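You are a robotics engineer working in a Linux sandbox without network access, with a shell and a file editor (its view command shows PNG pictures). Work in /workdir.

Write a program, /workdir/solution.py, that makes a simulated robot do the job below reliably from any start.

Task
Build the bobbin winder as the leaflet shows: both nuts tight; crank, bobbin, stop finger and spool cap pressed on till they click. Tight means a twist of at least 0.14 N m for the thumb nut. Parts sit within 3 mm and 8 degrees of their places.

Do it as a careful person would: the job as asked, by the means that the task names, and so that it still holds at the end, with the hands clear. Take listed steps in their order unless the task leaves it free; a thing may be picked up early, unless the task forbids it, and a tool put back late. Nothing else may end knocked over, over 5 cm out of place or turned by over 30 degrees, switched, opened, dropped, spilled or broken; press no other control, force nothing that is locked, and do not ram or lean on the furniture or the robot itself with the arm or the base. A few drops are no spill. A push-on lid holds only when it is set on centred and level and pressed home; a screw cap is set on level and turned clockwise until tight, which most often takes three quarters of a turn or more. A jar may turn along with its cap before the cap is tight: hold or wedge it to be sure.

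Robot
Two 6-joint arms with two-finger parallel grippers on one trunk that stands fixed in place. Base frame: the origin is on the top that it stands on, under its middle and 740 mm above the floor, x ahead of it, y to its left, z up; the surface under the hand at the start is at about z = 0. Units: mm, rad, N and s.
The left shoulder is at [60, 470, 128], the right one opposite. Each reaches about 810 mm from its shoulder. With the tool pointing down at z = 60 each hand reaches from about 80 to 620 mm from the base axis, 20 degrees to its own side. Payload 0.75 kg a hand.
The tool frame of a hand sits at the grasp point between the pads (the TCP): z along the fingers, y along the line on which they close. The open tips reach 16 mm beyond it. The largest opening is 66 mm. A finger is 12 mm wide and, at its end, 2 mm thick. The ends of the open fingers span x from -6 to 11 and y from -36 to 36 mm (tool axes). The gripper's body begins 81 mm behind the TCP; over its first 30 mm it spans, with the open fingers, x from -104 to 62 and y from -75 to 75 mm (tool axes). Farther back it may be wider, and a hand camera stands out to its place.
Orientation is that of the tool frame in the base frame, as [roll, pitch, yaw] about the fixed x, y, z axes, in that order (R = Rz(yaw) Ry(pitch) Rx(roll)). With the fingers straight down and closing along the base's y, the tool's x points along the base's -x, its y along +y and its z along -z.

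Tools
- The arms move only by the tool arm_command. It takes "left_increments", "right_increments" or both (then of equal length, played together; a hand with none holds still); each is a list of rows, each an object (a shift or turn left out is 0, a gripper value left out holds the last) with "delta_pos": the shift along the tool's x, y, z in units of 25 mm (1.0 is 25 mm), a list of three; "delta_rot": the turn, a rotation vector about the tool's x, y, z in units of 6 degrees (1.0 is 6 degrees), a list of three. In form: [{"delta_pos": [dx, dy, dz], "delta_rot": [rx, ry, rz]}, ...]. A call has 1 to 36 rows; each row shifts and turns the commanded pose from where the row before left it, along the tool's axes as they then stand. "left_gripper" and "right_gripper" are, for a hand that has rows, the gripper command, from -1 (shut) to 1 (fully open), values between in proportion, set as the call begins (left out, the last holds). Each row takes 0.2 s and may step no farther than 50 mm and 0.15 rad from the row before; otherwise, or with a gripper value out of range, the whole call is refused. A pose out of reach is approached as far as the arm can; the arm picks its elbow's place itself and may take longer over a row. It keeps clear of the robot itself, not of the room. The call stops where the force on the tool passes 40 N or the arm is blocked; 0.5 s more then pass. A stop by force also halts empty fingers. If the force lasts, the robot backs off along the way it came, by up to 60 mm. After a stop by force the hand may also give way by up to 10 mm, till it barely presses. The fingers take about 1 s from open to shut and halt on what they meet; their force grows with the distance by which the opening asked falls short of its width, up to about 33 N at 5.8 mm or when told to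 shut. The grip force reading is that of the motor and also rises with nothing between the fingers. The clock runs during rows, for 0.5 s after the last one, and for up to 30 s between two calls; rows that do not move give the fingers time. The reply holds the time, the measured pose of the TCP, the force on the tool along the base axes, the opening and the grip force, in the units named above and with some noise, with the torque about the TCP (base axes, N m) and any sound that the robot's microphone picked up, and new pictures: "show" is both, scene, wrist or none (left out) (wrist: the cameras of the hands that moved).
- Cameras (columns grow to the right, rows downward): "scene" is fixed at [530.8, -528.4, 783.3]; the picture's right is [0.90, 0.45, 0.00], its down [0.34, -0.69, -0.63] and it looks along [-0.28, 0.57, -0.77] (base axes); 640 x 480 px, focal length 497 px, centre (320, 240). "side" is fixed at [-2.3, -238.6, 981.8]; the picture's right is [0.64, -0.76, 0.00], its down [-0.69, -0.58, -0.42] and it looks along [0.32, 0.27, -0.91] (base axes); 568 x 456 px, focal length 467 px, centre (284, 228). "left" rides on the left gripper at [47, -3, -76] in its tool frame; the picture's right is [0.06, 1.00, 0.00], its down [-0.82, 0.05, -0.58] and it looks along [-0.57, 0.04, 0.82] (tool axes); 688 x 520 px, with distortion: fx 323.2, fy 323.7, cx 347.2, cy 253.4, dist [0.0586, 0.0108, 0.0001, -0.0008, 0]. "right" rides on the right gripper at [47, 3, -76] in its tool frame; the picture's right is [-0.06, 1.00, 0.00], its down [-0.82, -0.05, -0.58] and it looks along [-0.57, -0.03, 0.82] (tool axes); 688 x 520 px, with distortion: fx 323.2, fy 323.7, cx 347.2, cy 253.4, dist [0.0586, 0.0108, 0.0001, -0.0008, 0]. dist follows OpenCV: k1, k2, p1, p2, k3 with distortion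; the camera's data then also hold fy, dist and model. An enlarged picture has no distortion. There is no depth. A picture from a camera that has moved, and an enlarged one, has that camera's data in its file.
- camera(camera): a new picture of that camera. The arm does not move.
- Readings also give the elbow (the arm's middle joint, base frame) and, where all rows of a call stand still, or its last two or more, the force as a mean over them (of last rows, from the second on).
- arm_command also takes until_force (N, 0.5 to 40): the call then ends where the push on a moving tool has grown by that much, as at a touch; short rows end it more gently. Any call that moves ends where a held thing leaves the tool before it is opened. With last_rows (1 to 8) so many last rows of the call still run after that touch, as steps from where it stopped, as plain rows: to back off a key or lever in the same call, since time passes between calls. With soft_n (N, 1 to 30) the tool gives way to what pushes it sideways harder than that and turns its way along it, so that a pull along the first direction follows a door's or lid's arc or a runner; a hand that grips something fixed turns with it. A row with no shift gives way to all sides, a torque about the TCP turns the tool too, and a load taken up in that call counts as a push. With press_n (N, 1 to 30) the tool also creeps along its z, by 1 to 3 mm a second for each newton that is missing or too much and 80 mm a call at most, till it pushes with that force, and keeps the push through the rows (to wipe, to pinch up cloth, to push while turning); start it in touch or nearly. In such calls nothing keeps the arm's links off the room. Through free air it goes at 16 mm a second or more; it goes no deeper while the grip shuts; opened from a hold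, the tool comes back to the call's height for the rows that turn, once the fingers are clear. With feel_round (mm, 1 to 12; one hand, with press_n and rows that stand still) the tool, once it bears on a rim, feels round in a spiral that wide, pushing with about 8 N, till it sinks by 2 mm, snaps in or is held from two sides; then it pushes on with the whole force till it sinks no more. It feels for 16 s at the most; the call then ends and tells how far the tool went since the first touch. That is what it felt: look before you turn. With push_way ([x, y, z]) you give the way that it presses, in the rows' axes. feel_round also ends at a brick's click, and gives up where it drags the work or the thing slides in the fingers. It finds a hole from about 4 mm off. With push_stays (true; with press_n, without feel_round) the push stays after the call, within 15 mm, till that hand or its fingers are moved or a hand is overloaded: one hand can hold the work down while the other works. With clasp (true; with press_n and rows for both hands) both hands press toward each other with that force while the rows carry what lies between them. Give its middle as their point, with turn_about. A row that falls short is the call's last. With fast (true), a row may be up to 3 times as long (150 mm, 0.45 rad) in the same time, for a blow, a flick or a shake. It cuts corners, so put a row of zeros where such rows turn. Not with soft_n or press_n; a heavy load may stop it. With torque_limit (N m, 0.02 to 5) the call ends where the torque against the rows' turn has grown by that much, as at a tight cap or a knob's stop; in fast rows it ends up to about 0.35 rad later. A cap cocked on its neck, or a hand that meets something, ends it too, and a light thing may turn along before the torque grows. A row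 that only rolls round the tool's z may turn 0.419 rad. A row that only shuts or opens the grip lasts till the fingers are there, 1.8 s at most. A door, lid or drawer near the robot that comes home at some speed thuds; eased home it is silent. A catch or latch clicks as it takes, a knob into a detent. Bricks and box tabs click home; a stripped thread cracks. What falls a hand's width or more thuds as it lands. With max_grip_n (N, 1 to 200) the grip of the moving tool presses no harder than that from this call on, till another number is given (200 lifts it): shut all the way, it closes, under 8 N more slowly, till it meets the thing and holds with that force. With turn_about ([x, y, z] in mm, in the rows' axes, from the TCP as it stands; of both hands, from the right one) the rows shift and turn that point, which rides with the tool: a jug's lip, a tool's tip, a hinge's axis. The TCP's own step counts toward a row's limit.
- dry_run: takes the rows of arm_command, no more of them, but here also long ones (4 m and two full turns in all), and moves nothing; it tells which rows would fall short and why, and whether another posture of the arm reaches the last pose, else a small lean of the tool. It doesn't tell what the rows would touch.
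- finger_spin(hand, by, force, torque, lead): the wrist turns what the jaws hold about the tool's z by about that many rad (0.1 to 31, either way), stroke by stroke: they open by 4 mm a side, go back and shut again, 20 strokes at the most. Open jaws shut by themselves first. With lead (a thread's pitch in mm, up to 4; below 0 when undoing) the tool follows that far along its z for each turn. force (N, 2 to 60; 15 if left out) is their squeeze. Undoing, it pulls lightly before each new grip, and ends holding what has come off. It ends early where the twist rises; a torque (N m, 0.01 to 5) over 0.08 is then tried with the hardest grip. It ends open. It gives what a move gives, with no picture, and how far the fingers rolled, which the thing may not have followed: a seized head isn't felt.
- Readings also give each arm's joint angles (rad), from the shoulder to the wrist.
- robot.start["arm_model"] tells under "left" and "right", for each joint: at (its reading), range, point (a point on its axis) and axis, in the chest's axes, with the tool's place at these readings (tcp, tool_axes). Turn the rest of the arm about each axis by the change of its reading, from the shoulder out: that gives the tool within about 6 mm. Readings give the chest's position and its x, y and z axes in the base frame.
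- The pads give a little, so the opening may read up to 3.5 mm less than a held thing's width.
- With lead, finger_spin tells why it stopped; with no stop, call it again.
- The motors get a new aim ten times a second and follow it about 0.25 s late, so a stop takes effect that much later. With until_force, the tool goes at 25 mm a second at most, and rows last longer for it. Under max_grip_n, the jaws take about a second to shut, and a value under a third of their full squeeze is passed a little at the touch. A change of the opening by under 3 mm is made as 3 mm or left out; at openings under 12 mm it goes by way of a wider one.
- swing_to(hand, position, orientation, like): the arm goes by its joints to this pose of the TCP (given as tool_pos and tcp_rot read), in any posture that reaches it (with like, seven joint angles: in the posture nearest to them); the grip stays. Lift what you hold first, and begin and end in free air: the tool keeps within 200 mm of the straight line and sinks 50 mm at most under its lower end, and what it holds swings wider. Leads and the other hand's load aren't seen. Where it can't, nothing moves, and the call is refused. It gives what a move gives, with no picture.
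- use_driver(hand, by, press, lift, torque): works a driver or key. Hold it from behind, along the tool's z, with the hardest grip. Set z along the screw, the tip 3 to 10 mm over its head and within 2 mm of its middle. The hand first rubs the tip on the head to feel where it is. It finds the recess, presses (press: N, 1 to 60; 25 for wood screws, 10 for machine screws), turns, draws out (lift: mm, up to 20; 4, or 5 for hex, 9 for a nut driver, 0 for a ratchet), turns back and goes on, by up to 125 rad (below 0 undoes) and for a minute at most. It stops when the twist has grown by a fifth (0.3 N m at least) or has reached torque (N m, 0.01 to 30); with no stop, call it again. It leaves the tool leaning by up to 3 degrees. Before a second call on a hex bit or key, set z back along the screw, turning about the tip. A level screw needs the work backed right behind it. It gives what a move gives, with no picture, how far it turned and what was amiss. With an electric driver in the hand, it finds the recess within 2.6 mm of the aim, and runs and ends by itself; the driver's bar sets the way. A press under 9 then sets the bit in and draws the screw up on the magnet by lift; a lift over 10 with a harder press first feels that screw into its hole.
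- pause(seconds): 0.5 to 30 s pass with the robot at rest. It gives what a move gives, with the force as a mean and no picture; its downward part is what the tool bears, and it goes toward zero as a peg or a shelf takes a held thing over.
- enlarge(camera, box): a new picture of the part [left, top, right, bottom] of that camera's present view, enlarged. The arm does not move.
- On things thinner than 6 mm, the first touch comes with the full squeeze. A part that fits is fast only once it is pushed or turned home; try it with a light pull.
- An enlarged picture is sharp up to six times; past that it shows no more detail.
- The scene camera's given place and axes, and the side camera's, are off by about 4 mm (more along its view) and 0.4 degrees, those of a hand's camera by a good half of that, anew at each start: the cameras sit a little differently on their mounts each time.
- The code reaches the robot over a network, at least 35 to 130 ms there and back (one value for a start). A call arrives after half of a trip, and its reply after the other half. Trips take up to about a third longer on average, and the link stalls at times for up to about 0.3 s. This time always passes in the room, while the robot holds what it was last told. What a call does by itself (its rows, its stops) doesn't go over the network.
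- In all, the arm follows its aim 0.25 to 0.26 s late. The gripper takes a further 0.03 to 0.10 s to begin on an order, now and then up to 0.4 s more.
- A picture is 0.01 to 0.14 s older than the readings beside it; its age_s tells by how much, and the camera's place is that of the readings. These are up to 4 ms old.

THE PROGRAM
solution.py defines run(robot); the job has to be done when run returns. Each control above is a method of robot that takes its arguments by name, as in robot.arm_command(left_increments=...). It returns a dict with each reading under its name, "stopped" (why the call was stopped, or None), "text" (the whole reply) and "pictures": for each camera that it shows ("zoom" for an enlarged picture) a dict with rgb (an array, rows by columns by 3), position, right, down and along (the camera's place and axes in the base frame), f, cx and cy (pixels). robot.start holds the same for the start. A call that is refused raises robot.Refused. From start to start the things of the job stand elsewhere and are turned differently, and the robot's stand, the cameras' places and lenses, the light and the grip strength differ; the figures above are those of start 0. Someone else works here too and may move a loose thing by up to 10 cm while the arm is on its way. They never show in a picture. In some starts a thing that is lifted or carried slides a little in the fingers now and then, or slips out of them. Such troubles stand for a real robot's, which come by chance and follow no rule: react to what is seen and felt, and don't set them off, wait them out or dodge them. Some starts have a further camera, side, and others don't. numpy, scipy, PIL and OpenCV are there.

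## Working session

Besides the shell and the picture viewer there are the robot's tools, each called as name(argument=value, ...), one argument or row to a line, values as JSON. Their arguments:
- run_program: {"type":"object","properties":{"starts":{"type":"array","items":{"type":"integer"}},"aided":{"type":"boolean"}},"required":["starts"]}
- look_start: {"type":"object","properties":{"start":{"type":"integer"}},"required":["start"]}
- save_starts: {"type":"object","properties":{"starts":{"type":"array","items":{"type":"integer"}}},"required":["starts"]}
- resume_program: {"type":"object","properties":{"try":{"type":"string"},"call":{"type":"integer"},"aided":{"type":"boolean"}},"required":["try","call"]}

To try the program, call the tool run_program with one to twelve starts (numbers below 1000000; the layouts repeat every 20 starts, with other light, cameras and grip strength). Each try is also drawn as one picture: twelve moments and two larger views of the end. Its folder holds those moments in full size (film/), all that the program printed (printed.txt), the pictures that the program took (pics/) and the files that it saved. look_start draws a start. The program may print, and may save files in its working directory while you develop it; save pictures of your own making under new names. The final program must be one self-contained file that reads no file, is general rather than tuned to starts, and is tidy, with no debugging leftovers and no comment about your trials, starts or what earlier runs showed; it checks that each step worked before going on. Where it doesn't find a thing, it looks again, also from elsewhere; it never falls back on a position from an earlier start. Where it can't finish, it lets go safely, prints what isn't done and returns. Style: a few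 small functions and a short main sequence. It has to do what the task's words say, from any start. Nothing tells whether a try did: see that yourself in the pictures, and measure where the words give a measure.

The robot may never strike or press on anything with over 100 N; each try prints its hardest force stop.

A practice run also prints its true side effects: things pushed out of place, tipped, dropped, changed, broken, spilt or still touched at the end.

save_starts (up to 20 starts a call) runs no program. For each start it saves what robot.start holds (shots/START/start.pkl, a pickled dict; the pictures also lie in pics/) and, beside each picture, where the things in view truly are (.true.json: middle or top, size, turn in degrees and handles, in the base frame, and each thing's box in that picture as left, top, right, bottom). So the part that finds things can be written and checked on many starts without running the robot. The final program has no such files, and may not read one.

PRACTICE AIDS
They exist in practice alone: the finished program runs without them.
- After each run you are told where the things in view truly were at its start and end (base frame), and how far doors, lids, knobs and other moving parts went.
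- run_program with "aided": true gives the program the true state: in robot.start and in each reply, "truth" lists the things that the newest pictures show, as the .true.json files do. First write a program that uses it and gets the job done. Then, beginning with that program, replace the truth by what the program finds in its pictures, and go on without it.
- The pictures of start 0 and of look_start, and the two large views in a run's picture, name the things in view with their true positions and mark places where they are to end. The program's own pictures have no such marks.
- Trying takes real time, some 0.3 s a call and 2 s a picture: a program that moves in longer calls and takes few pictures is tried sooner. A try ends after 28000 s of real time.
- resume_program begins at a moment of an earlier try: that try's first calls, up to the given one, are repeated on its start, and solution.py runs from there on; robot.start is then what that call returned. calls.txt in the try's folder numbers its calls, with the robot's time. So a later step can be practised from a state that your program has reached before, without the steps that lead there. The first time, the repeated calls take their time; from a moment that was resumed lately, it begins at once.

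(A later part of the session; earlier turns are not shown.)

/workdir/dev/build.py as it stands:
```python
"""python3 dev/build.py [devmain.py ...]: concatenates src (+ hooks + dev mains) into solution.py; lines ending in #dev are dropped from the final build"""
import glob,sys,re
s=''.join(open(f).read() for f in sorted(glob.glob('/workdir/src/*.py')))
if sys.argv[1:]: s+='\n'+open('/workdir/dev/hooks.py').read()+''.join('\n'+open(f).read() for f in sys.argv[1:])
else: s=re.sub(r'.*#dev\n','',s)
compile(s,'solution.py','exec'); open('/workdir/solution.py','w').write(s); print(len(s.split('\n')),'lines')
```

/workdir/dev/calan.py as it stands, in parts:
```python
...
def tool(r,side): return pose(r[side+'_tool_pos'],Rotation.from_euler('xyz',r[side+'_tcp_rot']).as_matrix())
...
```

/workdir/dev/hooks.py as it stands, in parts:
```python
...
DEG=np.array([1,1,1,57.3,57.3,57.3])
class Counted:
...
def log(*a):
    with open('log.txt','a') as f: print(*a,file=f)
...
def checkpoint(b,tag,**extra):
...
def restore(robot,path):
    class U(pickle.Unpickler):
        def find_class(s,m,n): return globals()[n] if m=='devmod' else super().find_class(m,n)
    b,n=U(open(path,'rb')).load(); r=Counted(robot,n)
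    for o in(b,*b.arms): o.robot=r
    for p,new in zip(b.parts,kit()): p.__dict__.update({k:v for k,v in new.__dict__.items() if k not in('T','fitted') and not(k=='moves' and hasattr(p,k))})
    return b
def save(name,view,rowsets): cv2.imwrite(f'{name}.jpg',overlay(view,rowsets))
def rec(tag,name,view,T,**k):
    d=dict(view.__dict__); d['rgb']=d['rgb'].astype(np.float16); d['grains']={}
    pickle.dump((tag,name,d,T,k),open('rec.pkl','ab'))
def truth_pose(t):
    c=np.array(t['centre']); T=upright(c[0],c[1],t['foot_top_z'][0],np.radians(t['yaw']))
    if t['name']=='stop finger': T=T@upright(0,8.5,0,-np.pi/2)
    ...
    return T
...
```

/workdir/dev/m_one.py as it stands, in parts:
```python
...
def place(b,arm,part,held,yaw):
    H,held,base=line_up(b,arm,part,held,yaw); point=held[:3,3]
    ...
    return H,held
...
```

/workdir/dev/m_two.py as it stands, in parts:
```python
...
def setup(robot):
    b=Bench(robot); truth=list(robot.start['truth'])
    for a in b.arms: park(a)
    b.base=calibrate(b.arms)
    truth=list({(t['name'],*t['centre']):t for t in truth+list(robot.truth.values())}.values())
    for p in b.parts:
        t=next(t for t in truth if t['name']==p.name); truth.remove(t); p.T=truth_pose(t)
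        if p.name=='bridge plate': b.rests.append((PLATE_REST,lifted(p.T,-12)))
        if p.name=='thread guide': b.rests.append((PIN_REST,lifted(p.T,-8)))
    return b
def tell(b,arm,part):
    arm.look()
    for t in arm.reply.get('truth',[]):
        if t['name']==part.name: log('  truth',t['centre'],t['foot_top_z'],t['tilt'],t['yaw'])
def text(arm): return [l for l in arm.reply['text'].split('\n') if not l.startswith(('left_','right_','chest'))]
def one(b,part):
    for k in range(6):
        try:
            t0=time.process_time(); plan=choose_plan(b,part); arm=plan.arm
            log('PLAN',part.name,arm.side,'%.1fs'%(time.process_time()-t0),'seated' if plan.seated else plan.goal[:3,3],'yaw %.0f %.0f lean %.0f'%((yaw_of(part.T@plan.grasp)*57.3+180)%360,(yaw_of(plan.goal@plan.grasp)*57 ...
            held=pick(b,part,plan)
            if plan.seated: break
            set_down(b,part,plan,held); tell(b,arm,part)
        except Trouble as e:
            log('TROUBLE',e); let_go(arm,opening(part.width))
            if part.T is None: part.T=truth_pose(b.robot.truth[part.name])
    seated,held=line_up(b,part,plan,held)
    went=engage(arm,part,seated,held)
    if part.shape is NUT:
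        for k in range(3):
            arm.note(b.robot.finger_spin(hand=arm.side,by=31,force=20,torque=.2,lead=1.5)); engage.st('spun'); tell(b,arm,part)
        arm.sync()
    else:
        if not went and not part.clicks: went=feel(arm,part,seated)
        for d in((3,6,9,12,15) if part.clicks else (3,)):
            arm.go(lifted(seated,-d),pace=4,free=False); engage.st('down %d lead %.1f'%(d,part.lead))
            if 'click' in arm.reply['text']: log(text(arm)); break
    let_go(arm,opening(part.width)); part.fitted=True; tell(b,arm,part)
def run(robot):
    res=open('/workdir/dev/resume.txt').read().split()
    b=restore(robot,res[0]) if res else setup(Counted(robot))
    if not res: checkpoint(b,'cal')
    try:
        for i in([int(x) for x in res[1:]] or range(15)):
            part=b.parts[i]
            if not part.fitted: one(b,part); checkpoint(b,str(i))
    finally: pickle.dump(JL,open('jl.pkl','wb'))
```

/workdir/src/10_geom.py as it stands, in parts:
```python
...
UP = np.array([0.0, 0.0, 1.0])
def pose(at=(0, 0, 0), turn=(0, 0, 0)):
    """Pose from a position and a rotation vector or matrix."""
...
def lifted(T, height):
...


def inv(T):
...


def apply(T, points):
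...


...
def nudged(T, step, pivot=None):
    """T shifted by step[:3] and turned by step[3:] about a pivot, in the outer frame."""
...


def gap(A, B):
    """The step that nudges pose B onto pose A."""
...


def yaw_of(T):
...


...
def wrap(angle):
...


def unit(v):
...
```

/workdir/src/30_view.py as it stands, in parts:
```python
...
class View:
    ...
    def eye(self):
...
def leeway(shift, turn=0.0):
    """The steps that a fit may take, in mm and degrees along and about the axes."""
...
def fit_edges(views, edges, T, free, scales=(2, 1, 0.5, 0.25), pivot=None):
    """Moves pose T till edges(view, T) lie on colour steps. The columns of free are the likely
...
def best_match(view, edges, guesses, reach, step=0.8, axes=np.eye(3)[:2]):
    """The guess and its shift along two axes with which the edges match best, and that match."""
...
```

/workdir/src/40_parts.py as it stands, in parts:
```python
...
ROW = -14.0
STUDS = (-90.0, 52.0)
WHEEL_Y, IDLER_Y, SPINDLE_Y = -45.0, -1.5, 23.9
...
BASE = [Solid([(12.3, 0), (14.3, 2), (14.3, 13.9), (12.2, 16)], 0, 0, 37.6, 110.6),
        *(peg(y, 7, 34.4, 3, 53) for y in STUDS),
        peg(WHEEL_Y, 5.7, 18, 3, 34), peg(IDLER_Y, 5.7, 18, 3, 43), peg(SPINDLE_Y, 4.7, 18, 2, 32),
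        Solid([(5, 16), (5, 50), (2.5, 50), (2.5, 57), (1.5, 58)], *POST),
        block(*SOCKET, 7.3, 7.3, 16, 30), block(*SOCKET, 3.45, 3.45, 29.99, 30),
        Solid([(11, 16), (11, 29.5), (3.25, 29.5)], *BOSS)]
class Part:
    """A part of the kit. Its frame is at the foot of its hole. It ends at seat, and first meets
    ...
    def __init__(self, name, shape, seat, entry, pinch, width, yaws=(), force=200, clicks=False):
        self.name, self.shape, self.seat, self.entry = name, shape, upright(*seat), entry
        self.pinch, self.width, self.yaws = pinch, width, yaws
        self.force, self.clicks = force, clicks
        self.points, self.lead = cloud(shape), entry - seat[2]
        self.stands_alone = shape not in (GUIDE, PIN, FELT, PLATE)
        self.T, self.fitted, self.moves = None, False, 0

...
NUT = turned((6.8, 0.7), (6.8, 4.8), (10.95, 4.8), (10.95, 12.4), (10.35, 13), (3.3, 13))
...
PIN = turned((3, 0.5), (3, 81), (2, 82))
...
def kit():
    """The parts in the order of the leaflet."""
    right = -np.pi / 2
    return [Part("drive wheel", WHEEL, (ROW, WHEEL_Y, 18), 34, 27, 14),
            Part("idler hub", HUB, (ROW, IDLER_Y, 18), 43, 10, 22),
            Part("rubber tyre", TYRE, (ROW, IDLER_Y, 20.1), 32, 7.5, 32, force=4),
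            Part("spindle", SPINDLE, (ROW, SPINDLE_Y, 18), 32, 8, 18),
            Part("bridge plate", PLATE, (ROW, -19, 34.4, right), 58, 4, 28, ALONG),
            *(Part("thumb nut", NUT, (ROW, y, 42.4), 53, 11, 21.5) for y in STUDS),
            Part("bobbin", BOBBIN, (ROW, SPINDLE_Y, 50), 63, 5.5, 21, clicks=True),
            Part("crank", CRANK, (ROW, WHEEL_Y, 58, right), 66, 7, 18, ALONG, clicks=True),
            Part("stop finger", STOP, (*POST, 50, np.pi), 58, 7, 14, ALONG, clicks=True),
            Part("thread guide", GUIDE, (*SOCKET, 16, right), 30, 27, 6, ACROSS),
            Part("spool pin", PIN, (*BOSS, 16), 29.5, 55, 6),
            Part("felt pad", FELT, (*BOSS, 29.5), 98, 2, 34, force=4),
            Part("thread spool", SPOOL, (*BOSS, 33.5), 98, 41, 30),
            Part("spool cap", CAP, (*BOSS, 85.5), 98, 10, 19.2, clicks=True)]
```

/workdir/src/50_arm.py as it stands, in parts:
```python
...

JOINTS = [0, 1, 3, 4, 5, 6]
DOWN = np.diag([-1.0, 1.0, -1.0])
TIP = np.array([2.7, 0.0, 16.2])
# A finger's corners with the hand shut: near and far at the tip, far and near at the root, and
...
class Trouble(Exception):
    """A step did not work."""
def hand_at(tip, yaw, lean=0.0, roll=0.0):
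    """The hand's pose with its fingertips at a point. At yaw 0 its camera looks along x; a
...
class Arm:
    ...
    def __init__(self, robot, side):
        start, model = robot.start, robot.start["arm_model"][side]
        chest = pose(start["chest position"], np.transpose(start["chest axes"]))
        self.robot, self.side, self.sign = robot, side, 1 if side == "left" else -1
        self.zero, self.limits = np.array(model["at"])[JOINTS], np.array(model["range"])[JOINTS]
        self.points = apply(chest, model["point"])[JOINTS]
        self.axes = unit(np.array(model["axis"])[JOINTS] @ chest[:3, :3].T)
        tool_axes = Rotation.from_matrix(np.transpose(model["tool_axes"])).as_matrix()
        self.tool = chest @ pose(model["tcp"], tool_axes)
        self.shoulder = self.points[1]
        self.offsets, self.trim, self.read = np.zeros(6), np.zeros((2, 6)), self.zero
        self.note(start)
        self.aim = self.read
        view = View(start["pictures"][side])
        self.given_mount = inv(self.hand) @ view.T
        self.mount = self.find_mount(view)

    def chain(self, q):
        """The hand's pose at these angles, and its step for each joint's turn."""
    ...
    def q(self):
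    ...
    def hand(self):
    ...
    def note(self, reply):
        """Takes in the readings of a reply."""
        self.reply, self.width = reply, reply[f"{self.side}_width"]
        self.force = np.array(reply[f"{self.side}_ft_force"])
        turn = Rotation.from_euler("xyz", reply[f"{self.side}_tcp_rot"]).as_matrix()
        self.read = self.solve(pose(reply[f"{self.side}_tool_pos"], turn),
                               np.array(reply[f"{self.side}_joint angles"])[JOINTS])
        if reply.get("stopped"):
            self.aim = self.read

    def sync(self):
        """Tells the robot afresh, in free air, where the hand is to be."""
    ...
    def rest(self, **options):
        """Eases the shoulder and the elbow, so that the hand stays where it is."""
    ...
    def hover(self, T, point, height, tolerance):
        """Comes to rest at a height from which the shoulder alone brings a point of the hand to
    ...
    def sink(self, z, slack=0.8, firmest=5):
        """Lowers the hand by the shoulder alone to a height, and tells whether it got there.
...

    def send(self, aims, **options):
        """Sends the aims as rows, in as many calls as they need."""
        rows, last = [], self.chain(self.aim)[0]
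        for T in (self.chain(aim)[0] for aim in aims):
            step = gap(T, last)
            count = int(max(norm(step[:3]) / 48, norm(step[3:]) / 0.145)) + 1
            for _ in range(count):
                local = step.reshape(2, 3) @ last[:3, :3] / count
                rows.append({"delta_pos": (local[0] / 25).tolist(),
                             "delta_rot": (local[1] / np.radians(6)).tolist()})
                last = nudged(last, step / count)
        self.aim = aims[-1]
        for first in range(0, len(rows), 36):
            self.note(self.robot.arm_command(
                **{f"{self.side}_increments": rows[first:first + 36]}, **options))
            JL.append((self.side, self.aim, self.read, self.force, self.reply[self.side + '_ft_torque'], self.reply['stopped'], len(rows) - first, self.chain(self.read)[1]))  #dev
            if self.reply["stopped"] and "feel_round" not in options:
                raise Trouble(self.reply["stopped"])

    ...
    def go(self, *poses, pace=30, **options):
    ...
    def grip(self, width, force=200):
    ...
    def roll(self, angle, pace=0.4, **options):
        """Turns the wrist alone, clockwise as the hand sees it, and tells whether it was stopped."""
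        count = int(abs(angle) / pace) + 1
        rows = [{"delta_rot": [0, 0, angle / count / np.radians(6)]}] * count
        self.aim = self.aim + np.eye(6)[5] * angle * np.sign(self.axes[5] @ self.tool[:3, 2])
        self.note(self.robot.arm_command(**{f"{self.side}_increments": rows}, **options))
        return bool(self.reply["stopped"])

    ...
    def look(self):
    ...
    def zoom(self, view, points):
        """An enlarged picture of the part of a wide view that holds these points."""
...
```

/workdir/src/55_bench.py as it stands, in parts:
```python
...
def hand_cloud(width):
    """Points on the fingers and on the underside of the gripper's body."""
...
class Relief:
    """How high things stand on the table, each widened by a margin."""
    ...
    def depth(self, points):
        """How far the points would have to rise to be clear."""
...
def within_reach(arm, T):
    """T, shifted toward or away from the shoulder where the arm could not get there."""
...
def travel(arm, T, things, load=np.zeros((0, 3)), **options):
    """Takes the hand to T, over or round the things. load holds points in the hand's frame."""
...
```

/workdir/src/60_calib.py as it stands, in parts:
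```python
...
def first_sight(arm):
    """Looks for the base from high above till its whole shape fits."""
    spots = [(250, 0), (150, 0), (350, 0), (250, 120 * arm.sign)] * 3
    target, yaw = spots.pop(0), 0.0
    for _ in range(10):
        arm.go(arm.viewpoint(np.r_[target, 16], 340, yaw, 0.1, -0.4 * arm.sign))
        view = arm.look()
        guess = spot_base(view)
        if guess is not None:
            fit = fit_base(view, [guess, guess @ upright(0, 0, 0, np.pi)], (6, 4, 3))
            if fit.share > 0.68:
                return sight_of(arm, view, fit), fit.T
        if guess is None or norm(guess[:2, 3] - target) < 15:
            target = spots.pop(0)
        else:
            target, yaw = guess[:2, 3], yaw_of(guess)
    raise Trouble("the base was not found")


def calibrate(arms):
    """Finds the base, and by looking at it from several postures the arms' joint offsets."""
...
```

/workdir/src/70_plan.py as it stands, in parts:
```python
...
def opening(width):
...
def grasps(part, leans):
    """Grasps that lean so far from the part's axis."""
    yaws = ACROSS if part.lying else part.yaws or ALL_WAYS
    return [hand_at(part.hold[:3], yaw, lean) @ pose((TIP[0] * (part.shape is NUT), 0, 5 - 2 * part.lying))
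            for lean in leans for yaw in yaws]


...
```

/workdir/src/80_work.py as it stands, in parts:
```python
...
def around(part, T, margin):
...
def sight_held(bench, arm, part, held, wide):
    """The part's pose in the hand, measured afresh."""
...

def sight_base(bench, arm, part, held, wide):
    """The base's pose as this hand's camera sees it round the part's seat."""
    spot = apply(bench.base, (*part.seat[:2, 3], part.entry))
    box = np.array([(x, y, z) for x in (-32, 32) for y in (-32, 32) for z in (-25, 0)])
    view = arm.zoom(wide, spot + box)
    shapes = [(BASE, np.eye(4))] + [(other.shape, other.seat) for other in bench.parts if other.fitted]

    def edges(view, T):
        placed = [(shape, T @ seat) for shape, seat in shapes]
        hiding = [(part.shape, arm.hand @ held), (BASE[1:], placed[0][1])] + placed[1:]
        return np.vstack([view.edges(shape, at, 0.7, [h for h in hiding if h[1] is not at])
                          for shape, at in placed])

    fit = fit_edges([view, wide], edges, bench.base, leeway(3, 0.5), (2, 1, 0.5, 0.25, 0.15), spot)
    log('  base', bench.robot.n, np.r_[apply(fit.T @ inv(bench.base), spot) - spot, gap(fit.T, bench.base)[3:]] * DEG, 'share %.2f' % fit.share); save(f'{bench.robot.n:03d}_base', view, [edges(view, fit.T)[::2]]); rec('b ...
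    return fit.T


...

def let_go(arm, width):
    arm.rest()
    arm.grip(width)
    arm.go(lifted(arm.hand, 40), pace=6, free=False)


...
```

```bash
cd /workdir && python3 - <<'E'
s=open('src/50_arm.py').read()
s=s.replace('''JOINTS = [0, 1, 3, 4, 5, 6]
''','''JOINTS = [0, 1, 3, 4, 5, 6]
STIFFNESS = np.array([43, 265, 227, 10, 37, 10])  # of the joints, in proportion
''')
s=s.replace('''    def send(self, aims, **options):''','''    def press(self, force):
        """Pushes straight down, ever harder, till it hears a click or pushes with that force."""
        tips = apply(self.hand, TIP) - self.hand[:3, 3]
        slope = self.chain(self.q)[1]
        rise = slope[2] + np.cross(slope[3:].T, tips)[:, 2]
        way = rise / STIFFNESS / (rise @ (rise / STIFFNESS))
        for _ in range(16):
            step = np.clip((force - self.force[2]) / 3, 1, 4)
            self.send([self.aim - way * step * share for share in (0.3, 0.6, 1, 1, 1)])
            log('      press z %.1f' % apply(self.hand, TIP)[2], self.force, (self.read - self.aim) * 1e3, self.width)  #dev
            if self.clicked or self.force[2] > force:
                break
        return self.clicked

    def send(self, aims, **options):''')
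s=s.replace('''        self.force = np.array(reply[f"{self.side}_ft_force"])
''','''        self.force = np.array(reply[f"{self.side}_ft_force"])
        self.twist, self.clicked = reply[f"{self.side}_ft_torque"][2], "click" in reply.get("text", "")
''')
s=s.replace("self.aim = self.aim + np.eye(6)[5] * angle * np.sign(self.axes[5] @ self.tool[:3, 2])","self.aim = self.aim + np.eye(6)[5] * angle")
open('src/50_arm.py','w').write(s)
s=open('src/70_plan.py').read()
s=s.replace("pose((TIP[0] * (part.shape is NUT), 0,","pose((1.0 * (part.shape is NUT), 0,")
open('src/70_plan.py','w').write(s)
s=open('src/40_parts.py').read()
s=s.replace("        self.T, self.fitted, self.moves = None, False, 0","        self.T, self.fitted, self.moves = None, False, 0")
s=s.replace('Part("thumb nut", NUT, (ROW, y, 42.4), 53, 11, 21.5)','Part("thumb nut", NUT, (ROW, y, 42.4), 53, 10, 22)')
open('src/40_parts.py','w').write(s)

s=open('src/80_work.py').read()
a=s.index('def sight_base'); b=s.index('def let_go')
new='''def base_edges(bench, *hiding):
    """The edges of the base and what is fitted to it, as a function of view and pose."""
    shapes = [(BASE, np.eye(4))] + [(part.shape, part.seat) for part in bench.parts if part.fitted]

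    def edges(view, T):
        placed = [(shape, T @ seat) for shape, seat in shapes]
        solid = [*hiding, (BASE[1:], placed[0][1])] + placed[1:]
        return np.vstack([view.edges(shape, at, 0.7, [s for s in solid if s[1] is not at])
                          for shape, at in placed])
    return edges


def sight_base(bench, arm, wide, spot, *hiding):
    """The base's pose as this hand's camera sees it round a spot in the base's frame."""
    spot, edges = apply(bench.base, spot), base_edges(bench, *hiding)
    box = np.array([(x, y, z) for x in (-32, 32) for y in (-32, 32) for z in (-25, 0)])
    view = arm.zoom(wide, spot + box)
    fit = fit_edges([view, wide], edges, bench.base, leeway(3, 0.5), (2, 1, 0.5, 0.25, 0.15), spot)
    log('  base', bench.robot.n, np.r_[apply(fit.T @ inv(bench.base), spot) - spot, gap(fit.T, bench.base)[3:]] * DEG, 'share %.2f' % fit.share); save(f'{bench.robot.n:03d}_base', view, [edges(view, fit.T)[::2]]); rec('base', '', view, fit.T); rec('basew', '', wide, fit.T)  #dev
    return fit.T, view


def sight_mate(bench, part, base, view, *hiding):
    """How far the tip of a loose shaft or pin that the part goes on stands off its place."""
    below = [other for other in bench.parts if other.fitted and norm((other.seat - part.seat)[:2, 3]) < 1]
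    mate = max(below, key=lambda other: other.top, default=None)
    if mate is None:
        return np.eye(4)
    T = base @ mate.seat

    def edges(view, at):
        rows = view.edges(mate.shape, at, 0.2, hiding)
        return rows[rows[:, 2] > T[2, 3] + mate.points[:, 2].max() - 10]

    guess = best_match(view, edges, [T], 4 if mate.shape is PIN else 1, 0.25)[0]
    fit = fit_edges([view], edges, guess, leeway((1, 1, 0.1)), (0.5, 0.25, 0.12))
    log('  mate', mate.name, gap(fit.T, T)[:3], 'share %.2f' % fit.share); save(f'{bench.robot.n:03d}_mate', view, [edges(view, fit.T)[::2]])  #dev
    return fit.T @ inv(T) if fit.share > 0.5 else np.eye(4)


def line_up(bench, part, plan, held):
    """Carries the part to where the camera sees both it and its seat. Gives the hand's pose
    with the part seated, and the part's pose in the hand."""
    arm, things, load = plan.arm, bench.things(part), apply(held, part.points)
    T = lifted(bench.base @ plan.goal @ inv(held), part.lead + 12)
    aside = min(norm(part.points[:, :2], axis=1).max(), 27) + 8
    beside = pose(-aside * unit(T[:3, 0] * (1, 1, 0))) @ T
    points = apply(beside, np.vstack([load, hand_cloud(arm.width)]))
    beside = within_reach(arm, lifted(beside, max(Relief(things, 6).depth(points) + 8, 0)))
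    travel(arm, beside, things, load)
    wide = arm.look()
    held = sight_held(bench, arm, part, held, wide)
    in_hand = part.shape, arm.hand @ held
    base, view = sight_base(bench, arm, wide, (*part.seat[:2, 3], part.entry), in_hand)
    seated = sight_mate(bench, part, base, view, in_hand) @ base @ plan.goal @ inv(held)
    arm.go(lifted(seated, max(beside[2, 3] - seated[2, 3], part.lead + 14)), pace=8)
    return seated, held


def engage(arm, part, seated, held, feel):
    """Starts the part on its mate, if asked feeling for it, and tells whether it went on."""
    entry = lifted(seated, part.lead)
    def st(tag): log('  ', tag, arm.robot.n, np.r_[apply(arm.hand, held[:3, 3]) - apply(entry, held[:3, 3]), gap(arm.hand, entry)[3:]] * DEG, 'F', arm.force, 'w', arm.width)  #dev
    engage.st = st  #dev
    arm.hover(entry, held[:3, 3], 5, 0.45)
    went = arm.sink(entry[2, 3] - 4.5, 1.8)
    st('engage')  #dev
    if feel and not went:
        arm.send([arm.aim], press_n=5, feel_round=3, push_way=(-arm.hand[2, :3]).tolist())
        went = arm.hand[2, 3] < entry[2, 3] - 2.7
        st('felt')  #dev
    return went


def start_on(bench, part, plan, held):
    """Gets the held part onto its mate, and gives the hand's pose with the part seated."""
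    arm = plan.arm
    for attempt in range(6):
        seated, held = line_up(bench, part, plan, held)
        if engage(arm, part, seated, held, attempt >= 2):
            return seated, held
        arm.go(lifted(arm.hand, 14), pace=4, free=False)
        arm.sync()
    raise Trouble(f"the {part.name} would not go on")


def straddle(arm, axis, height, reach=TIP[0]):
    """Brings the upright open hand down round an axis, its fingertips to a height on it."""
    point = np.array([reach, 0, TIP[2]])
    T = hand_at((0, 0, 0), yaw_of(arm.hand) + np.pi)
    T = pose(axis[:3, 3] + height * UP - apply(T, point)) @ T
    arm.hover(T, point, 5, 0.7)
    return arm.sink(T[2, 3], firmest=3)


def screw(arm, part, seat):
    """Turns a nut down in strokes of the wrist, then tightens it with the hardest grip."""
    height = part.lead - 4.5
    for _ in range(14):
        arm.rest()
        start = arm.q[5]
        stopped = arm.roll(2.7 - start, 0.2, torque_limit=0.05)
        height = max(height - (arm.q[5] - start) / (2 * np.pi) * PITCH, 0)
        log('   stroke', arm.robot.n, 'h %.1f' % height, apply(arm.hand, (1.7, 0, 16.2)) - seat[:3, 3], 'q6 %.2f' % arm.q[5], arm.force, arm.twist, arm.width, stopped)  #dev
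        back_off(arm, part, seat, -2.7 * (not stopped))
        if stopped:
            straddle(arm, seat, height + 5)
            arm.grip(0)
            if tighten(arm):
                return
            back_off(arm, part, seat, -2.7)
        straddle(arm, seat, height + 5, 1.7)
        arm.grip(0, 15)
        if arm.width < part.width - 4:
            raise Trouble("the fingers missed the nut")
    raise Trouble("the nut did not come tight")


def back_off(arm, part, seat, roll):
    """Lets go of a nut, rises over its neighbours and winds the wrist back."""
    arm.grip(part.width + 6)
    arm.go(lifted(arm.hand, seat[2, 3] + 25 - apply(arm.hand, TIP)[2]), pace=6, free=False)
    arm.roll(roll - arm.q[5])
    arm.sync()


def tighten(arm):
    """Turns slowly on till the pads slip, and tells whether the twist was enough."""
    twists = []
    for _ in range(6):
        arm.roll(0.07, 0.025)
        twists.append(arm.twist)
    log('   tighten', arm.robot.n, twists, arm.width)  #dev
    arm.roll(-0.015)
    return sorted(twists)[-2] > TIGHT


def push_home(arm, part, seat):
    """Presses a part down with the tips of the half shut fingers, and tells whether it clicked."""
    top = part.shape[0].profile[-1]
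    arm.go(lifted(arm.hand, seat[2, 3] + top[1] + 16 - apply(arm.hand, TIP)[2]), pace=6)
    arm.grip(2 * top[0] + 3)
    straddle(arm, seat, top[1])
    clicked = arm.press(33)
    arm.rest()
    arm.go(lifted(arm.hand, 35), pace=6, free=False)
    return clicked


def inspect(bench, arm, part, goal):
    """Looks at a part that was let go on its seat, and gives its step from there."""
    wide = arm.look()
    base = sight_base(bench, arm, wide, goal[:3, 3], (part.shape, bench.base @ goal))[0]
    view, T = arm.zoom(wide, around(part, base @ goal, 4)), base @ goal
    others = [(BASE[1:], base)] + [(other.shape, base @ other.seat) for other in bench.parts if other.fitted]

    def edges(view, T):
        return view.edges(part.shape, T, 0.4, others)

    guess, score = best_match(view, edges, [lifted(T, z) for z in np.arange(-1, part.lead + 2, 0.7)], 0.8)
    fit = fit_edges([view], edges, guess, leeway((0.5, 0.5, 2), (1, 1, 3 * bool(part.yaws))), (1, 0.5, 0.25, 0.12))
    log('  inspect', bench.robot.n, gap(fit.T, T) * DEG, 'score %.2f share %.2f' % (score, fit.share)); save(f'{bench.robot.n:03d}_insp', view, [edges(view, fit.T)[::2]]); rec('insp', part.name, view, fit.T, seat=T)  #dev
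    return gap(fit.T, T)


def mount(bench, part, plan, held):
    """Fits the held part to the winder."""
    arm = plan.arm
    seated, held = start_on(bench, part, plan, held)
    seat = seated @ held
    if part.shape is NUT:
        screw(arm, part, seat)
    else:
        arm.go(lifted(seated, -1), pace=4, free=False)
        engage.st('down lead %.1f' % part.lead)  #dev
    clicked = arm.clicked
    let_go(arm, opening(part.width))
    if part.clicks and not clicked:
        push_home(arm, part, seat)
        arm.grip(opening(part.width))
    inspect(bench, arm, part, plan.goal)


'''
s=s[:a]+new+s[b:]
open('src/80_work.py','w').write(s)
s=open('src/40_parts.py').read()
s=s.replace("STUDS = (-90.0, 52.0)","STUDS, PITCH, TIGHT = (-90.0, 52.0), 1.0, 0.17")
s=s.replace("        self.stands_alone =","        self.top = seat[2] + self.points[:, 2].max()\n        self.stands_alone =")
open('src/40_parts.py','w').write(s)
s=open('dev/m_two.py').read()
a=s.index('    seated,held=line_up'); b=s.index('def run(')
s=s[:a]+"    mount(b,part,plan,held); part.fitted=True; tell(b,arm,part)\n"+s[b:]
s=s.replace("        if t['name']==part.name: log(","        if t['name']==part.name or (t['name']=='winder base'): log(")
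open('dev/m_two.py','w').write(s)
E
python3 dev/build.py dev/m_two.py; echo "/workdir/runs/021_start0/cp_4.pkl 5 6 7" > dev/resume.txt
```

```text
1375 lines
```

resume_program(
  try="021_start0",
  call=326,
  aided=true,
)

```text
start 0: the program ran to its end; ended at 1197 s after 404 calls; force stops 0; side effects: none; picture: runs/026_start0/film.png
truly, at the start (base frame, mm): drive wheel middle [409.0, -213.0, 24.0], turned -56.0 degrees; idler hub middle [338.0, 364.0, 7.0], turned 83.0 degrees; rubber tyre middle [362.0, 229.0, 5.0], turned -157.0 degrees; spindle middle [430.0, 352.0, 23.0], turned 24.0 degrees; bridge plate middle [338.0, -53.0, 16.0], turned -100.0 degrees; spool pin middle [296.0, 150.0, 49.0], turned -89.0 degrees; felt pad middle [294.0, 254.0, 20.0], turned -89.0 degrees; thread spool middle [203.0, 394.0, 26.0], turned -97.0 degrees; thread guide middle [295.0, 202.0, 32.0], turned -89.0 degrees; thumb nut middle [481.0, -251.0, 7.0], turned 100.0 degrees; thumb nut middle [266.0, -340.0, 7.0], turned 145.0 degrees; crank middle [185.0, -277.0, 8.0], turned 6.0 degrees; bobbin middle [325.0, 68.0, 6.0], turned 76.0 degrees; stop finger middle [277.0, -193.0, 6.0], turned -72.0 degrees; spool cap middle [59.0, -181.0, 6.0], turned -130.0 degrees; pin rest middle [295.0, 202.0, 13.0], turned -89.0 degrees
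truly, at the end (base frame, mm): drive wheel middle [205.0, -68.0, 42.0], turned -35.0 degrees; idler hub middle [204.0, -24.0, 25.0], turned 26.0 degrees; rubber tyre middle [203.0, -24.0, 26.0], turned 149.0 degrees; spindle middle [203.0, 1.0, 41.0], turned -35.0 degrees; bridge plate middle [204.0, -42.0, 38.0], turned -88.0 degrees; spool pin middle [296.0, 150.0, 49.0], turned -89.0 degrees; felt pad middle [294.0, 254.0, 20.0], turned -89.0 degrees; thread spool middle [203.0, 394.0, 26.0], turned -97.0 degrees; thread guide middle [295.0, 202.0, 32.0], turned -89.0 degrees; thumb nut middle [206.0, -113.0, 48.0], turned 140.0 degrees; thumb nut middle [203.0, 29.0, 48.0], turned 166.0 degrees; crank middle [185.0, -277.0, 8.0], turned 6.0 degrees; bobbin middle [203.0, 1.0, 56.0], turned 57.0 degrees; stop finger middle [277.0, -193.0, 6.0], turned -72.0 degrees; spool cap middle [59.0, -181.0, 6.0], turned -130.0 degrees; winder base middle [218.0, -23.0, 29.0], turned -89.0 degrees
```

```bash
cd /workdir && cat runs/026_start0/log.txt | grep -v "sink left\|hover z" | cut -c1-200; tail -5 runs/026_start0/printed.txt
```

```text
PLAN thumb nut right 0.4s [ 320. -220.    0.] yaw 235 45 lean 26
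thumb nut seen 331 [ 3.21  5.77 -0.69 -0.01  0.06  0.  ] score 0.88 share 0.78
  grasp [ 1.51 -0.88  0.18  0.12 -0.2  -0.02] width 20.4
  held 339 [-0.61 -0.02  0.58  0.02  0.56  0.  ] tilt 0.6 share 0.88 pinch [ 0.75 -0.01 11.84]
  held 343 [ 0.    0.    0.01  0.03 -0.01 -0.  ] tilt 0.2 share 0.89 pinch [ 0.76 -0.01 11.85]
  set down [-0.76  2.06 -0.18  0.21 -0.13 -0.2 ] [-4.1 -5.7  9.5]
  truth [317.0, -221.0, 7.0] [0.0, 13.0] 0 -91.0
  truth [266.0, -340.0, 7.0] [0.0, 13.0] 0 145.0
  truth [220.0, -20.0, 29.0] [0.0, 58.0] 0 -90.0
PLAN thumb nut right 0.5s seated yaw 45 75 lean -0
thumb nut seen 356 [ 0.89  0.29  1.04 -0.24  0.07 -0.  ] score 0.84 share 0.84
  grasp [ 1.21 -0.25 -0.09  0.21 -0.13 -0.24] width 20.4
  held 364 [ 0.55 -0.07  0.69  0.12  0.25  0.  ] tilt 0.4 share 0.90 pinch [ 2.94 -0.04 11.79]
  held 368 [-0.05  0.    0.03 -0.01 -0.14 -0.  ] tilt 0.3 share 0.89 pinch [ 2.91 -0.04 11.83]
  base 369 [ 0.89  0.65 -0.01  0.1   0.32  0.09] share 0.77
   engage 375 [-1.31 -0.77 -4.12 -0.45  0.26  0.09] F [-0.5 -5.3  3.2] w 20.4
   stroke 377 h 5.6 [-1.44 -1.34 11.93] q6 2.69 [-2.  -7.2  5.3] 0.06 20.4 False
   stroke 389 h 4.8 [-2.06 -0.72  9.67] q6 2.69 [ 0.1 -4.5 -3.9] -0.01 20.7 False
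   stroke 399 h 3.9 [-1.87  1.36  8.99] q6 2.69 [-0.4  1.2 -4.1] 0.01 20.7 False
   stroke 409 h 3.1 [-2.04  1.35  9.1 ] q6 2.69 [ 0.9  0.1 -3.8] 0.04 20.7 False
   stroke 421 h 2.2 [-2.05  0.71  6.78] q6 2.69 [-0.2 -3.6 -5.9] 0.04 20.7 False
   stroke 433 h 1.4 [-1.9   0.69  5.81] q6 2.69 [-0.7 -3.5 -2.2] 0.04 21.1 False
   stroke 443 h 0.5 [-2.07  2.21  5.06] q6 2.69 [-1.1  0.9 -4.5] 0.01 21.5 False
   call 453 arm_command | clock: 765.4 / right joints allow a turn about the tool's z of: [1.222, -4.712] / stopped in row 24 (right hand): the torque grew by the amount asked; the commanded pose is n
   stroke 453 h 0.0 [-4.59  0.87  5.86] q6 1.69 [-0.9 -1.7  0.1] -0.16 20.7 True
   tighten 467 [0.2, 0.35, 0.37, 0.26, 0.19, 0.17] 20.7
  base 473 [ 1.79 -0.55  0.62  0.25  0.86  1.  ] share 0.74
  inspect 474 [-1.24 -0.13  0.58 -0.28 -0.6  -0.  ] score 0.86 share 0.86
  truth [206.0, -111.0, 48.0] [42.0, 55.0] 0 138.0
  truth [266.0, -340.0, 7.0] [0.0, 13.0] 0 145.0
  truth [220.0, -21.0, 29.0] [0.0, 58.0] 0 -90.0
CHECKPOINT 5 475 clock 790.3
PLAN thumb nut right 0.7s seated yaw 25 75 lean -0
thumb nut seen 480 [ 5.97  2.31  1.79 -0.11  0.11 -0.  ] score 0.82 share 0.82
  grasp [ 0.5   0.63  0.51 -0.05 -0.33  0.26] width 20.7
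  held 488 [ 0.19 -0.03  0.87 -0.04  0.42  0.  ] tilt 0.6 share 0.90 pinch [ 2.59 -0.06 12.57]
  held 492 [-0.09  0.01  0.2  -0.02 -0.07 -0.  ] tilt 0.8 share 0.90 pinch [ 2.52 -0.05 12.77]
  base 493 [-1.92 -1.24 -1.55  0.12 -0.6   0.08] share 0.70
   engage 509 [-0.31 -0.28 -3.11  0.03  0.19 -0.02] F [-0.5 -2.8  7.4] w 20.7
   stroke 511 h 5.7 [-0.34 -0.82 13.45] q6 2.69 [ -2.  -10.3  -3.4] 0.01 20.7 False
   stroke 522 h 4.8 [-0.91  0.27  7.47] q6 2.69 [-1.6 -8.2 -3.6] 0.03 20.7 False
   stroke 537 h 4.0 [-1.06 -0.55  9.68] q6 2.69 [-1.6 -4.2 -4.7] 0.04 20.7 False
   stroke 554 h 3.1 [-3.03 -4.58  6.73] q6 2.68 [-2.1 -9.7  0.5] 0.09 20.7 False
   stroke 573 h 2.2 [-3.58  0.61  6.5 ] q6 2.69 [-0.8 -6.2 -6.5] 0.0 20.7 False
   stroke 587 h 1.4 [-3.24 -1.62  4.81] q6 2.69 [-1.5 -6.8 -4.6] 0.02 20.7 False
   call 597 arm_command | clock: 1009.5 / right joints allow a turn about the tool's z of: [5.061, -1.047] / stopped in row 5 (right hand): the torque grew by the amount asked; the commanded pose is n
   stroke 597 h 1.3 [ 5.33 -1.04  5.92] q6 -2.01 [-0.5  0.7 -0.6] -0.08 19.6 True
   tighten 613 [0.03, 0.04, -0.01, 0.08, 0.11, 0.04] 20.4
   stroke 629 h 0.4 [-3.58 -0.62  3.47] q6 2.69 [1.3 2.8 0.8] 0.07 20.7 False
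   call 640 arm_command | clock: 1078.3 / right joints allow a turn about the tool's z of: [2.967, -2.967] / stopped in row 15 (right hand): the torque grew by the amount asked; the commanded pose is 
   stroke 640 h 0.0 [-3.71 -4.99  3.26] q6 -0.01 [ 0.2 -0.4 -1.2] -0.13 20.7 True
   tighten 655 [0.19, 0.28, 0.3, 0.42, 0.4, 0.34] 20.7
  base 661 [-4.26 -3.54 -0.83  0.05 -0.44  1.05] share 0.73
  inspect 662 [ 0.11 -0.37  1.43 -0.23  0.41  0.  ] score 0.85 share 0.87
  truth [206.0, -113.0, 48.0] [42.0, 55.0] 0 139.0
  truth [203.0, 29.0, 48.0] [42.0, 55.0] 0 166.0
  truth [218.0, -23.0, 29.0] [0.0, 58.0] 0 -89.0
CHECKPOINT 6 663 clock 1103.7
PLAN bobbin left 0.6s seated yaw 301 285 lean -0
bobbin seen 670 [ 0.14  1.15 -3.27 -0.22 -0.46  0.  ] score 0.69 share 0.79
  grasp [ 1.72 -0.75  3.1  -0.56  0.06  0.07] width 18.9
  held 679 [-0.96  0.17 -0.43 -0.03 -0.54  0.  ] tilt 1.0 share 0.81 pinch [ 3.46  0.14 13.82]
  held 683 [-0.01 -0.05 -0.11  0.14 -0.18  0.  ] tilt 0.5 share 0.79 pinch [ 3.46  0.11 13.71]
  base 684 [-3.1  -3.36 -0.36 -0.26 -0.19  1.24] share 0.69
  mate spindle [0.03 0.26 0.  ] share 0.73
   engage 701 [ 0.27  0.25 -3.36 -0.03  0.31  0.25] F [ 0.4 -1.8  4.4] w 18.9
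   down lead 13.0 702 [  0.07  -0.37 -13.44  -0.31  -0.17  -0.07] F [ 0.7 -3.5  5.1] w 18.9
      press z 63.1 [-2.4  9.2  5.8] [-0.08 -5.43  5.77 -3.01 -2.2   3.22] 10.0
   call 714 arm_command | clock: 1176.5 / left joints allow a turn about the tool's z of: [2.967, -2.967] / heard: snap
      press z 62.2 [ 1.8 -3.4 14.2] [ -0.15 -10.98   4.5   -2.79  -7.15   2.9 ] 10.4
      press z 62.2 [ 2.6 -5.1 18.7] [ -0.28 -16.35  -0.24  -2.64  -6.84   2.79] 10.4
      press z 62.2 [ 0.1 -0.3 16.7] [ -0.21 -22.93  -2.94  -2.49  -7.37   2.83] 10.4
      press z 62.2 [-0.3  2.7 15.6] [ -0.42 -28.55  -7.25  -1.32  -5.23   2.44] 10.4
      press z 62.0 [-0.6  3.6 20.5] [ -0.93 -33.22 -12.48  -1.19  -3.09   2.03] 10.4
      press z 61.9 [ 1.3  0.2 25.3] [ -1.13 -39.11 -15.98  -1.    -5.5    1.7 ] 10.4
      press z 61.9 [ 3.9 -8.4 32.7] [ -1.13 -42.83 -18.54  -0.91  -5.5    1.71] 10.4
      press z 61.9 [ 2.4 -5.7 31.1] [ -1.2  -44.62 -18.98  -0.87  -5.73   1.63] 10.4
      press z 61.9 [ 2.7 -8.7 32.8] [ -1.2  -46.07 -19.98  -0.83  -5.73   1.63] 10.4
      press z 61.9 [ 3.1 -8.3 34.2] [ -1.6  -48.89 -18.59   0.31  -8.7    0.77] 10.4
  base 728 [-3.38 -3.04 -0.45 -0.12 -0.27  1.2 ] share 0.70
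  inspect 729 [ 0.21 -0.97 -2.45 -0.48 -0.21  0.  ] score 0.61 share 0.84
  truth [203.0, 1.0, 56.0] [50.0, 62.0] 0 57.0
  truth [218.0, -23.0, 29.0] [0.0, 58.0] 0 -89.0
CHECKPOINT 7 730 clock 1197.2
```

```bash
cd /workdir && python3 - <<'E'
s=open('src/50_arm.py').read()
s=s.replace('''self.twist, self.clicked = reply[f"{self.side}_ft_torque"][2], "click" in reply.get("text", "")''','''self.twist = reply[f"{self.side}_ft_torque"][2]
        self.clicked = any(sound in reply.get("text", "") for sound in ("snap", "click"))''')
open('src/50_arm.py','w').write(s)
s=open('src/80_work.py').read()
s=s.replace('''    return fit.T, view
''','''    shift = spot - apply(fit.T @ inv(bench.base), spot)
    bench.base = nudged(bench.base, np.r_[-shift[:2], 0, 0, 0, wrap(yaw_of(fit.T) - yaw_of(bench.base))], spot)
    return fit.T, view
''')
open('src/80_work.py','w').write(s)
s=open('dev/m_two.py').read()
s=s.replace("if not part.fitted: one(b,part); checkpoint(b,str(i))","if not part.fitted: one(b,part); checkpoint(b,str(i)); log('REAL',time.time()-T0)")
s=s.replace("def run(robot):\n","def run(robot):\n    T0=time.time()\n")
open('dev/m_two.py','w').write(s)
E
python3 dev/build.py dev/m_two.py; echo "/workdir/runs/026_start0/cp_7.pkl 8 9" > dev/resume.txt
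```

```text
1379 lines
```

resume_program(
  try="026_start0",
  call=730,
  aided=true,
)

```text
start 0: the program ran to its end; ended at 1381 s after 137 calls; force stops 0; side effects: none; picture: runs/027_start0/film.png
truly, at the start (base frame, mm): drive wheel middle [409.0, -213.0, 24.0], turned -56.0 degrees; idler hub middle [338.0, 364.0, 7.0], turned 83.0 degrees; rubber tyre middle [362.0, 229.0, 5.0], turned -157.0 degrees; spindle middle [430.0, 352.0, 23.0], turned 24.0 degrees; bridge plate middle [338.0, -53.0, 16.0], turned -100.0 degrees; spool pin middle [296.0, 150.0, 49.0], turned -89.0 degrees; felt pad middle [294.0, 254.0, 20.0], turned -89.0 degrees; thread spool middle [203.0, 394.0, 26.0], turned -97.0 degrees; thread guide middle [295.0, 202.0, 32.0], turned -89.0 degrees; thumb nut middle [481.0, -251.0, 7.0], turned 100.0 degrees; thumb nut middle [266.0, -340.0, 7.0], turned 145.0 degrees; crank middle [185.0, -277.0, 8.0], turned 6.0 degrees; bobbin middle [325.0, 68.0, 6.0], turned 76.0 degrees; stop finger middle [277.0, -193.0, 6.0], turned -72.0 degrees; spool cap middle [59.0, -181.0, 6.0], turned -130.0 degrees; pin rest middle [295.0, 202.0, 13.0], turned -89.0 degrees
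truly, at the end (base frame, mm): drive wheel middle [205.0, -68.0, 42.0], turned -35.0 degrees; rubber tyre middle [203.0, -24.0, 26.0], turned 149.0 degrees; spindle middle [203.0, 1.0, 41.0], turned -35.0 degrees; bridge plate middle [204.0, -42.0, 38.0], turned -88.0 degrees; spool pin middle [296.0, 150.0, 49.0], turned -89.0 degrees; felt pad middle [294.0, 254.0, 20.0], turned -89.0 degrees; thread spool middle [203.0, 394.0, 26.0], turned -97.0 degrees; thread guide middle [295.0, 202.0, 32.0], turned -89.0 degrees; thumb nut middle [206.0, -113.0, 48.0], turned 140.0 degrees; thumb nut middle [203.0, 29.0, 48.0], turned 167.0 degrees; crank middle [205.0, -83.0, 73.0], turned -88.0 degrees; bobbin middle [203.0, 1.0, 56.0], turned 57.0 degrees; stop finger middle [231.0, 1.0, 56.0], turned -88.0 degrees; spool cap middle [59.0, -181.0, 6.0], turned -130.0 degrees; winder base middle [218.0, -23.0, 29.0], turned -89.0 degrees; bridge rest middle [339.0, -52.0, 6.0], turned -100.0 degrees
```

```bash
cd /workdir && cat runs/027_start0/log.txt | grep -v "sink left\|hover z" | cut -c1-200; tail -5 runs/027_start0/printed.txt
```

```text
PLAN crank right 0.3s [ 160. -240.    0.] yaw 96 0 lean 43
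crank seen 737 [ 4.58  2.09  1.77 -2.46  5.29  0.14] score 0.49 share 0.66
  grasp [ 0.22  0.83  0.67  1.45  2.06 -0.59] width 13.3
  held 751 [ 0.69  0.48  0.4  -0.77  0.01 -1.01] tilt 88.2 share 0.74 pinch [-2.12 33.53 23.01]
  held 755 [-0.27 -0.01  0.52 -0.11 -0.42 -0.1 ] tilt 0.8 share 0.77 pinch [-2.35 33.51 23.56]
  set down [-0.32 -0.32 -2.18 -0.06  1.08 -0.62] [-0.4 -5.  18.4]
  truth [157.0, -257.0, 15.0] [0.0, 29.0] 0 -91.0
  truth [218.0, -23.0, 29.0] [0.0, 58.0] 0 -89.0
PLAN crank right 0.2s seated yaw 89 90 lean -0
crank seen 770 [ 0.78  1.23  2.58  0.45 -0.37 -0.51] score 0.63 share 0.67
  grasp [-0.79  1.17 -0.03  0.27 -0.14  0.05] width 16.6
  held 779 [-0.51 -0.11  0.36  0.28 -0.19 -0.13] tilt 0.7 share 0.75 pinch [ 3.42 -0.08 11.49]
  held 783 [ 0.2   0.02 -0.45 -0.03  0.57  0.03] tilt 1.3 share 0.71 pinch [ 3.55 -0.07 11.05]
  base 784 [-1.29 -2.45 -0.72 -0.01  0.11  1.41] share 0.77
  mate drive wheel [ 0.08 -1.03  0.01] share 0.82
   engage 797 [-1.34 -0.44 -5.6  -0.69  0.15 -0.12] F [-4.1 -7.9  0. ] w 16.6
   down lead 8.0 798 [ 0.2   0.69 -6.31  0.2   0.45 -0.01] F [ 3.6 10.4  0.9] w 16.6
      press z 69.7 [-1.4 -4.9 11.7] [ -3.76 -13.56   1.69   0.59   0.37  -3.98] 11.8
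      press z 69.6 [ 0.4  2.5 22.1] [ -3.55 -19.8   -2.69   0.07   0.18  -3.78] 11.8
      press z 69.5 [ 0.3 -0.2 22.1] [ -3.63 -25.64  -6.36  -0.4   -0.11  -3.89] 11.8
      press z 69.4 [-0.6 -2.  21.9] [ -3.5  -31.6   -9.87  -0.87  -0.46  -3.79] 11.8
   call 815 arm_command | clock: 1318.1 / right joints allow a turn about the tool's z of: [3.316, -2.618] / heard: snap
      press z 68.6 [ 2.2  5.7 32.5] [ -2.7  -36.16 -13.28  -3.04  -0.97  -2.42] 11.8
  base 820 [ 0.79  0.24 -0.22  0.17  0.58  0.26] share 0.77
  inspect 821 [-0.46  0.04 -0.13  0.45  0.43 -0.58] score 0.66 share 0.67
  truth [205.0, -83.0, 73.0] [58.0, 87.0] 0 -88.0
  truth [218.0, -23.0, 29.0] [0.0, 58.0] 0 -89.0
CHECKPOINT 8 822 clock 1325.0
REAL 147.71428561210632
PLAN stop finger right 0.2s seated yaw 18 0 lean -0
stop finger seen 827 [ 3.15  3.16  0.49 -0.03 -0.09  0.64] score 0.82 share 0.81
  grasp [ 0.37 -0.94 -0.73  0.12  0.32 -0.27] width 12.9
  held 835 [ 0.92 -0.07  0.49 -0.03  0.3   2.56] tilt 0.2 share 0.88 pinch [ 3.58 -0.06 10.98]
  held 839 [-0.1  -0.01  0.21 -0.12  0.03  0.23] tilt 0.7 share 0.88 pinch [ 3.48 -0.08 11.19]
  base 840 [-0.64 -1.6  -1.36  0.14  0.23 -0.47] share 0.77
   engage 844 [-0.57 -0.24 -3.32 -0.06  0.55 -0.36] F [-2.9 -4.4  1.9] w 12.9
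   down lead 8.0 845 [-0.46  0.45 -5.76  0.08  0.05 -0.04] F [ 2.   4.4 15.3] w 12.9
      press z 61.2 [-1.7 -4.7  9.7] [ 1.05 -8.24  1.17 -0.34 -0.62  2.01] 7.8
      press z 61.1 [ 1.9  5.5 18.7] [  1.35 -15.33   0.    -0.35  -4.48   2.44] 7.8
      press z 61.1 [ 1.1  3.9 19.5] [  0.91 -21.03  -3.8    1.55  -3.93   0.82] 7.8
      press z 61.1 [-0.1 -1.8 17.4] [  0.83 -27.08  -7.05   2.53  -4.08   0.73] 7.8
   call 860 arm_command | clock: 1374.1 / right joints allow a turn about the tool's z of: [1.92, -4.189] / heard: snap
      press z 60.2 [-2.1 -4.6 16.4] [  0.74 -31.53  -9.96   2.69  -4.33   0.71] 7.8
  base 865 [-0.03  0.03 -0.89  0.08 -0.08  0.04] share 0.75
  inspect 866 [-0.06 -0.09  0.87 -0.23 -0.03  0.45] score 0.85 share 0.84
  truth [231.0, 1.0, 56.0] [50.0, 61.0] 0 -88.0
  truth [218.0, -23.0, 29.0] [0.0, 58.0] 0 -89.0
CHECKPOINT 9 867 clock 1380.8
REAL 240.3859519958496
```

```bash
cd /workdir && python3 - <<'E'
s=open('src/50_arm.py').read()
s=s.replace('''        self.clicked = any(sound in reply.get("text", "") for sound in ("snap", "click"))''','''        self.clicked |= any(sound in reply.get("text", "") for sound in ("snap", "click"))''')
s=s.replace('''        self.note(start)
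        self.aim = self.read''','''        self.clicked = False
        self.note(start)
        self.aim = self.read''')
s=s.replace('''        for _ in range(16):
            step = np.clip((force - self.force[2]) / 3, 1, 4)
''','''        for _ in range(10):
            step = np.clip((force - self.force[2]) / 3.5, 1.5, 9)
''')
open('src/50_arm.py','w').write(s)
s=open('src/80_work.py').read()
s=s.replace('''    arm = plan.arm
    seated, held = start_on(''','''    arm = plan.arm
    arm.clicked = False
    seated, held = start_on(''')
s=s.replace('''    clicked = arm.clicked
    let_go(arm, opening(part.width))
    if part.clicks and not clicked:''','''    let_go(arm, opening(part.width))
    if part.clicks and not arm.clicked:''')
s=s.replace("arm.press(33)","arm.press(36)")
open('src/80_work.py','w').write(s)
s=open('dev/m_two.py').read()
s=s.replace('''    b=restore(robot,res[0]) if res else setup(Counted(robot))
    if not res: checkpoint(b,'cal')''','''    log('START',time.strftime('%X'))
    b=restore(robot,res[0]) if res[0]!='-' else setup(Counted(robot))
    if res[0]=='-': checkpoint(b,'cal'); log('REAL',time.time()-T0,'cpu',time.process_time())''')
s=s.replace("log('REAL',time.time()-T0)\n    finally","log('REAL',time.time()-T0,'cpu',time.process_time())\n    finally")
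s=s.replace("""        t=next(t for t in truth if t['name']==p.name); truth.remove(t); p.T=truth_pose(t)
""","""        t=next((t for t in truth if t['name']==p.name),None)
        if t is None: log('no truth',p.name); continue
        truth.remove(t); p.T=truth_pose(t)
""")
s=s.replace("b.base=calibrate(b.arms)\n","b.base=calibrate(b.arms); log('base',b.base[:2,3],yaw_of(b.base)*57.3,robot.truth.get('winder base'),[a.offsets*1e3 for a in b.arms])\n")
open('dev/m_two.py','w').write(s)
E
python3 dev/build.py dev/m_two.py; echo "- 10 11 12 13 14" > dev/resume.txt
```

```text
1383 lines
```

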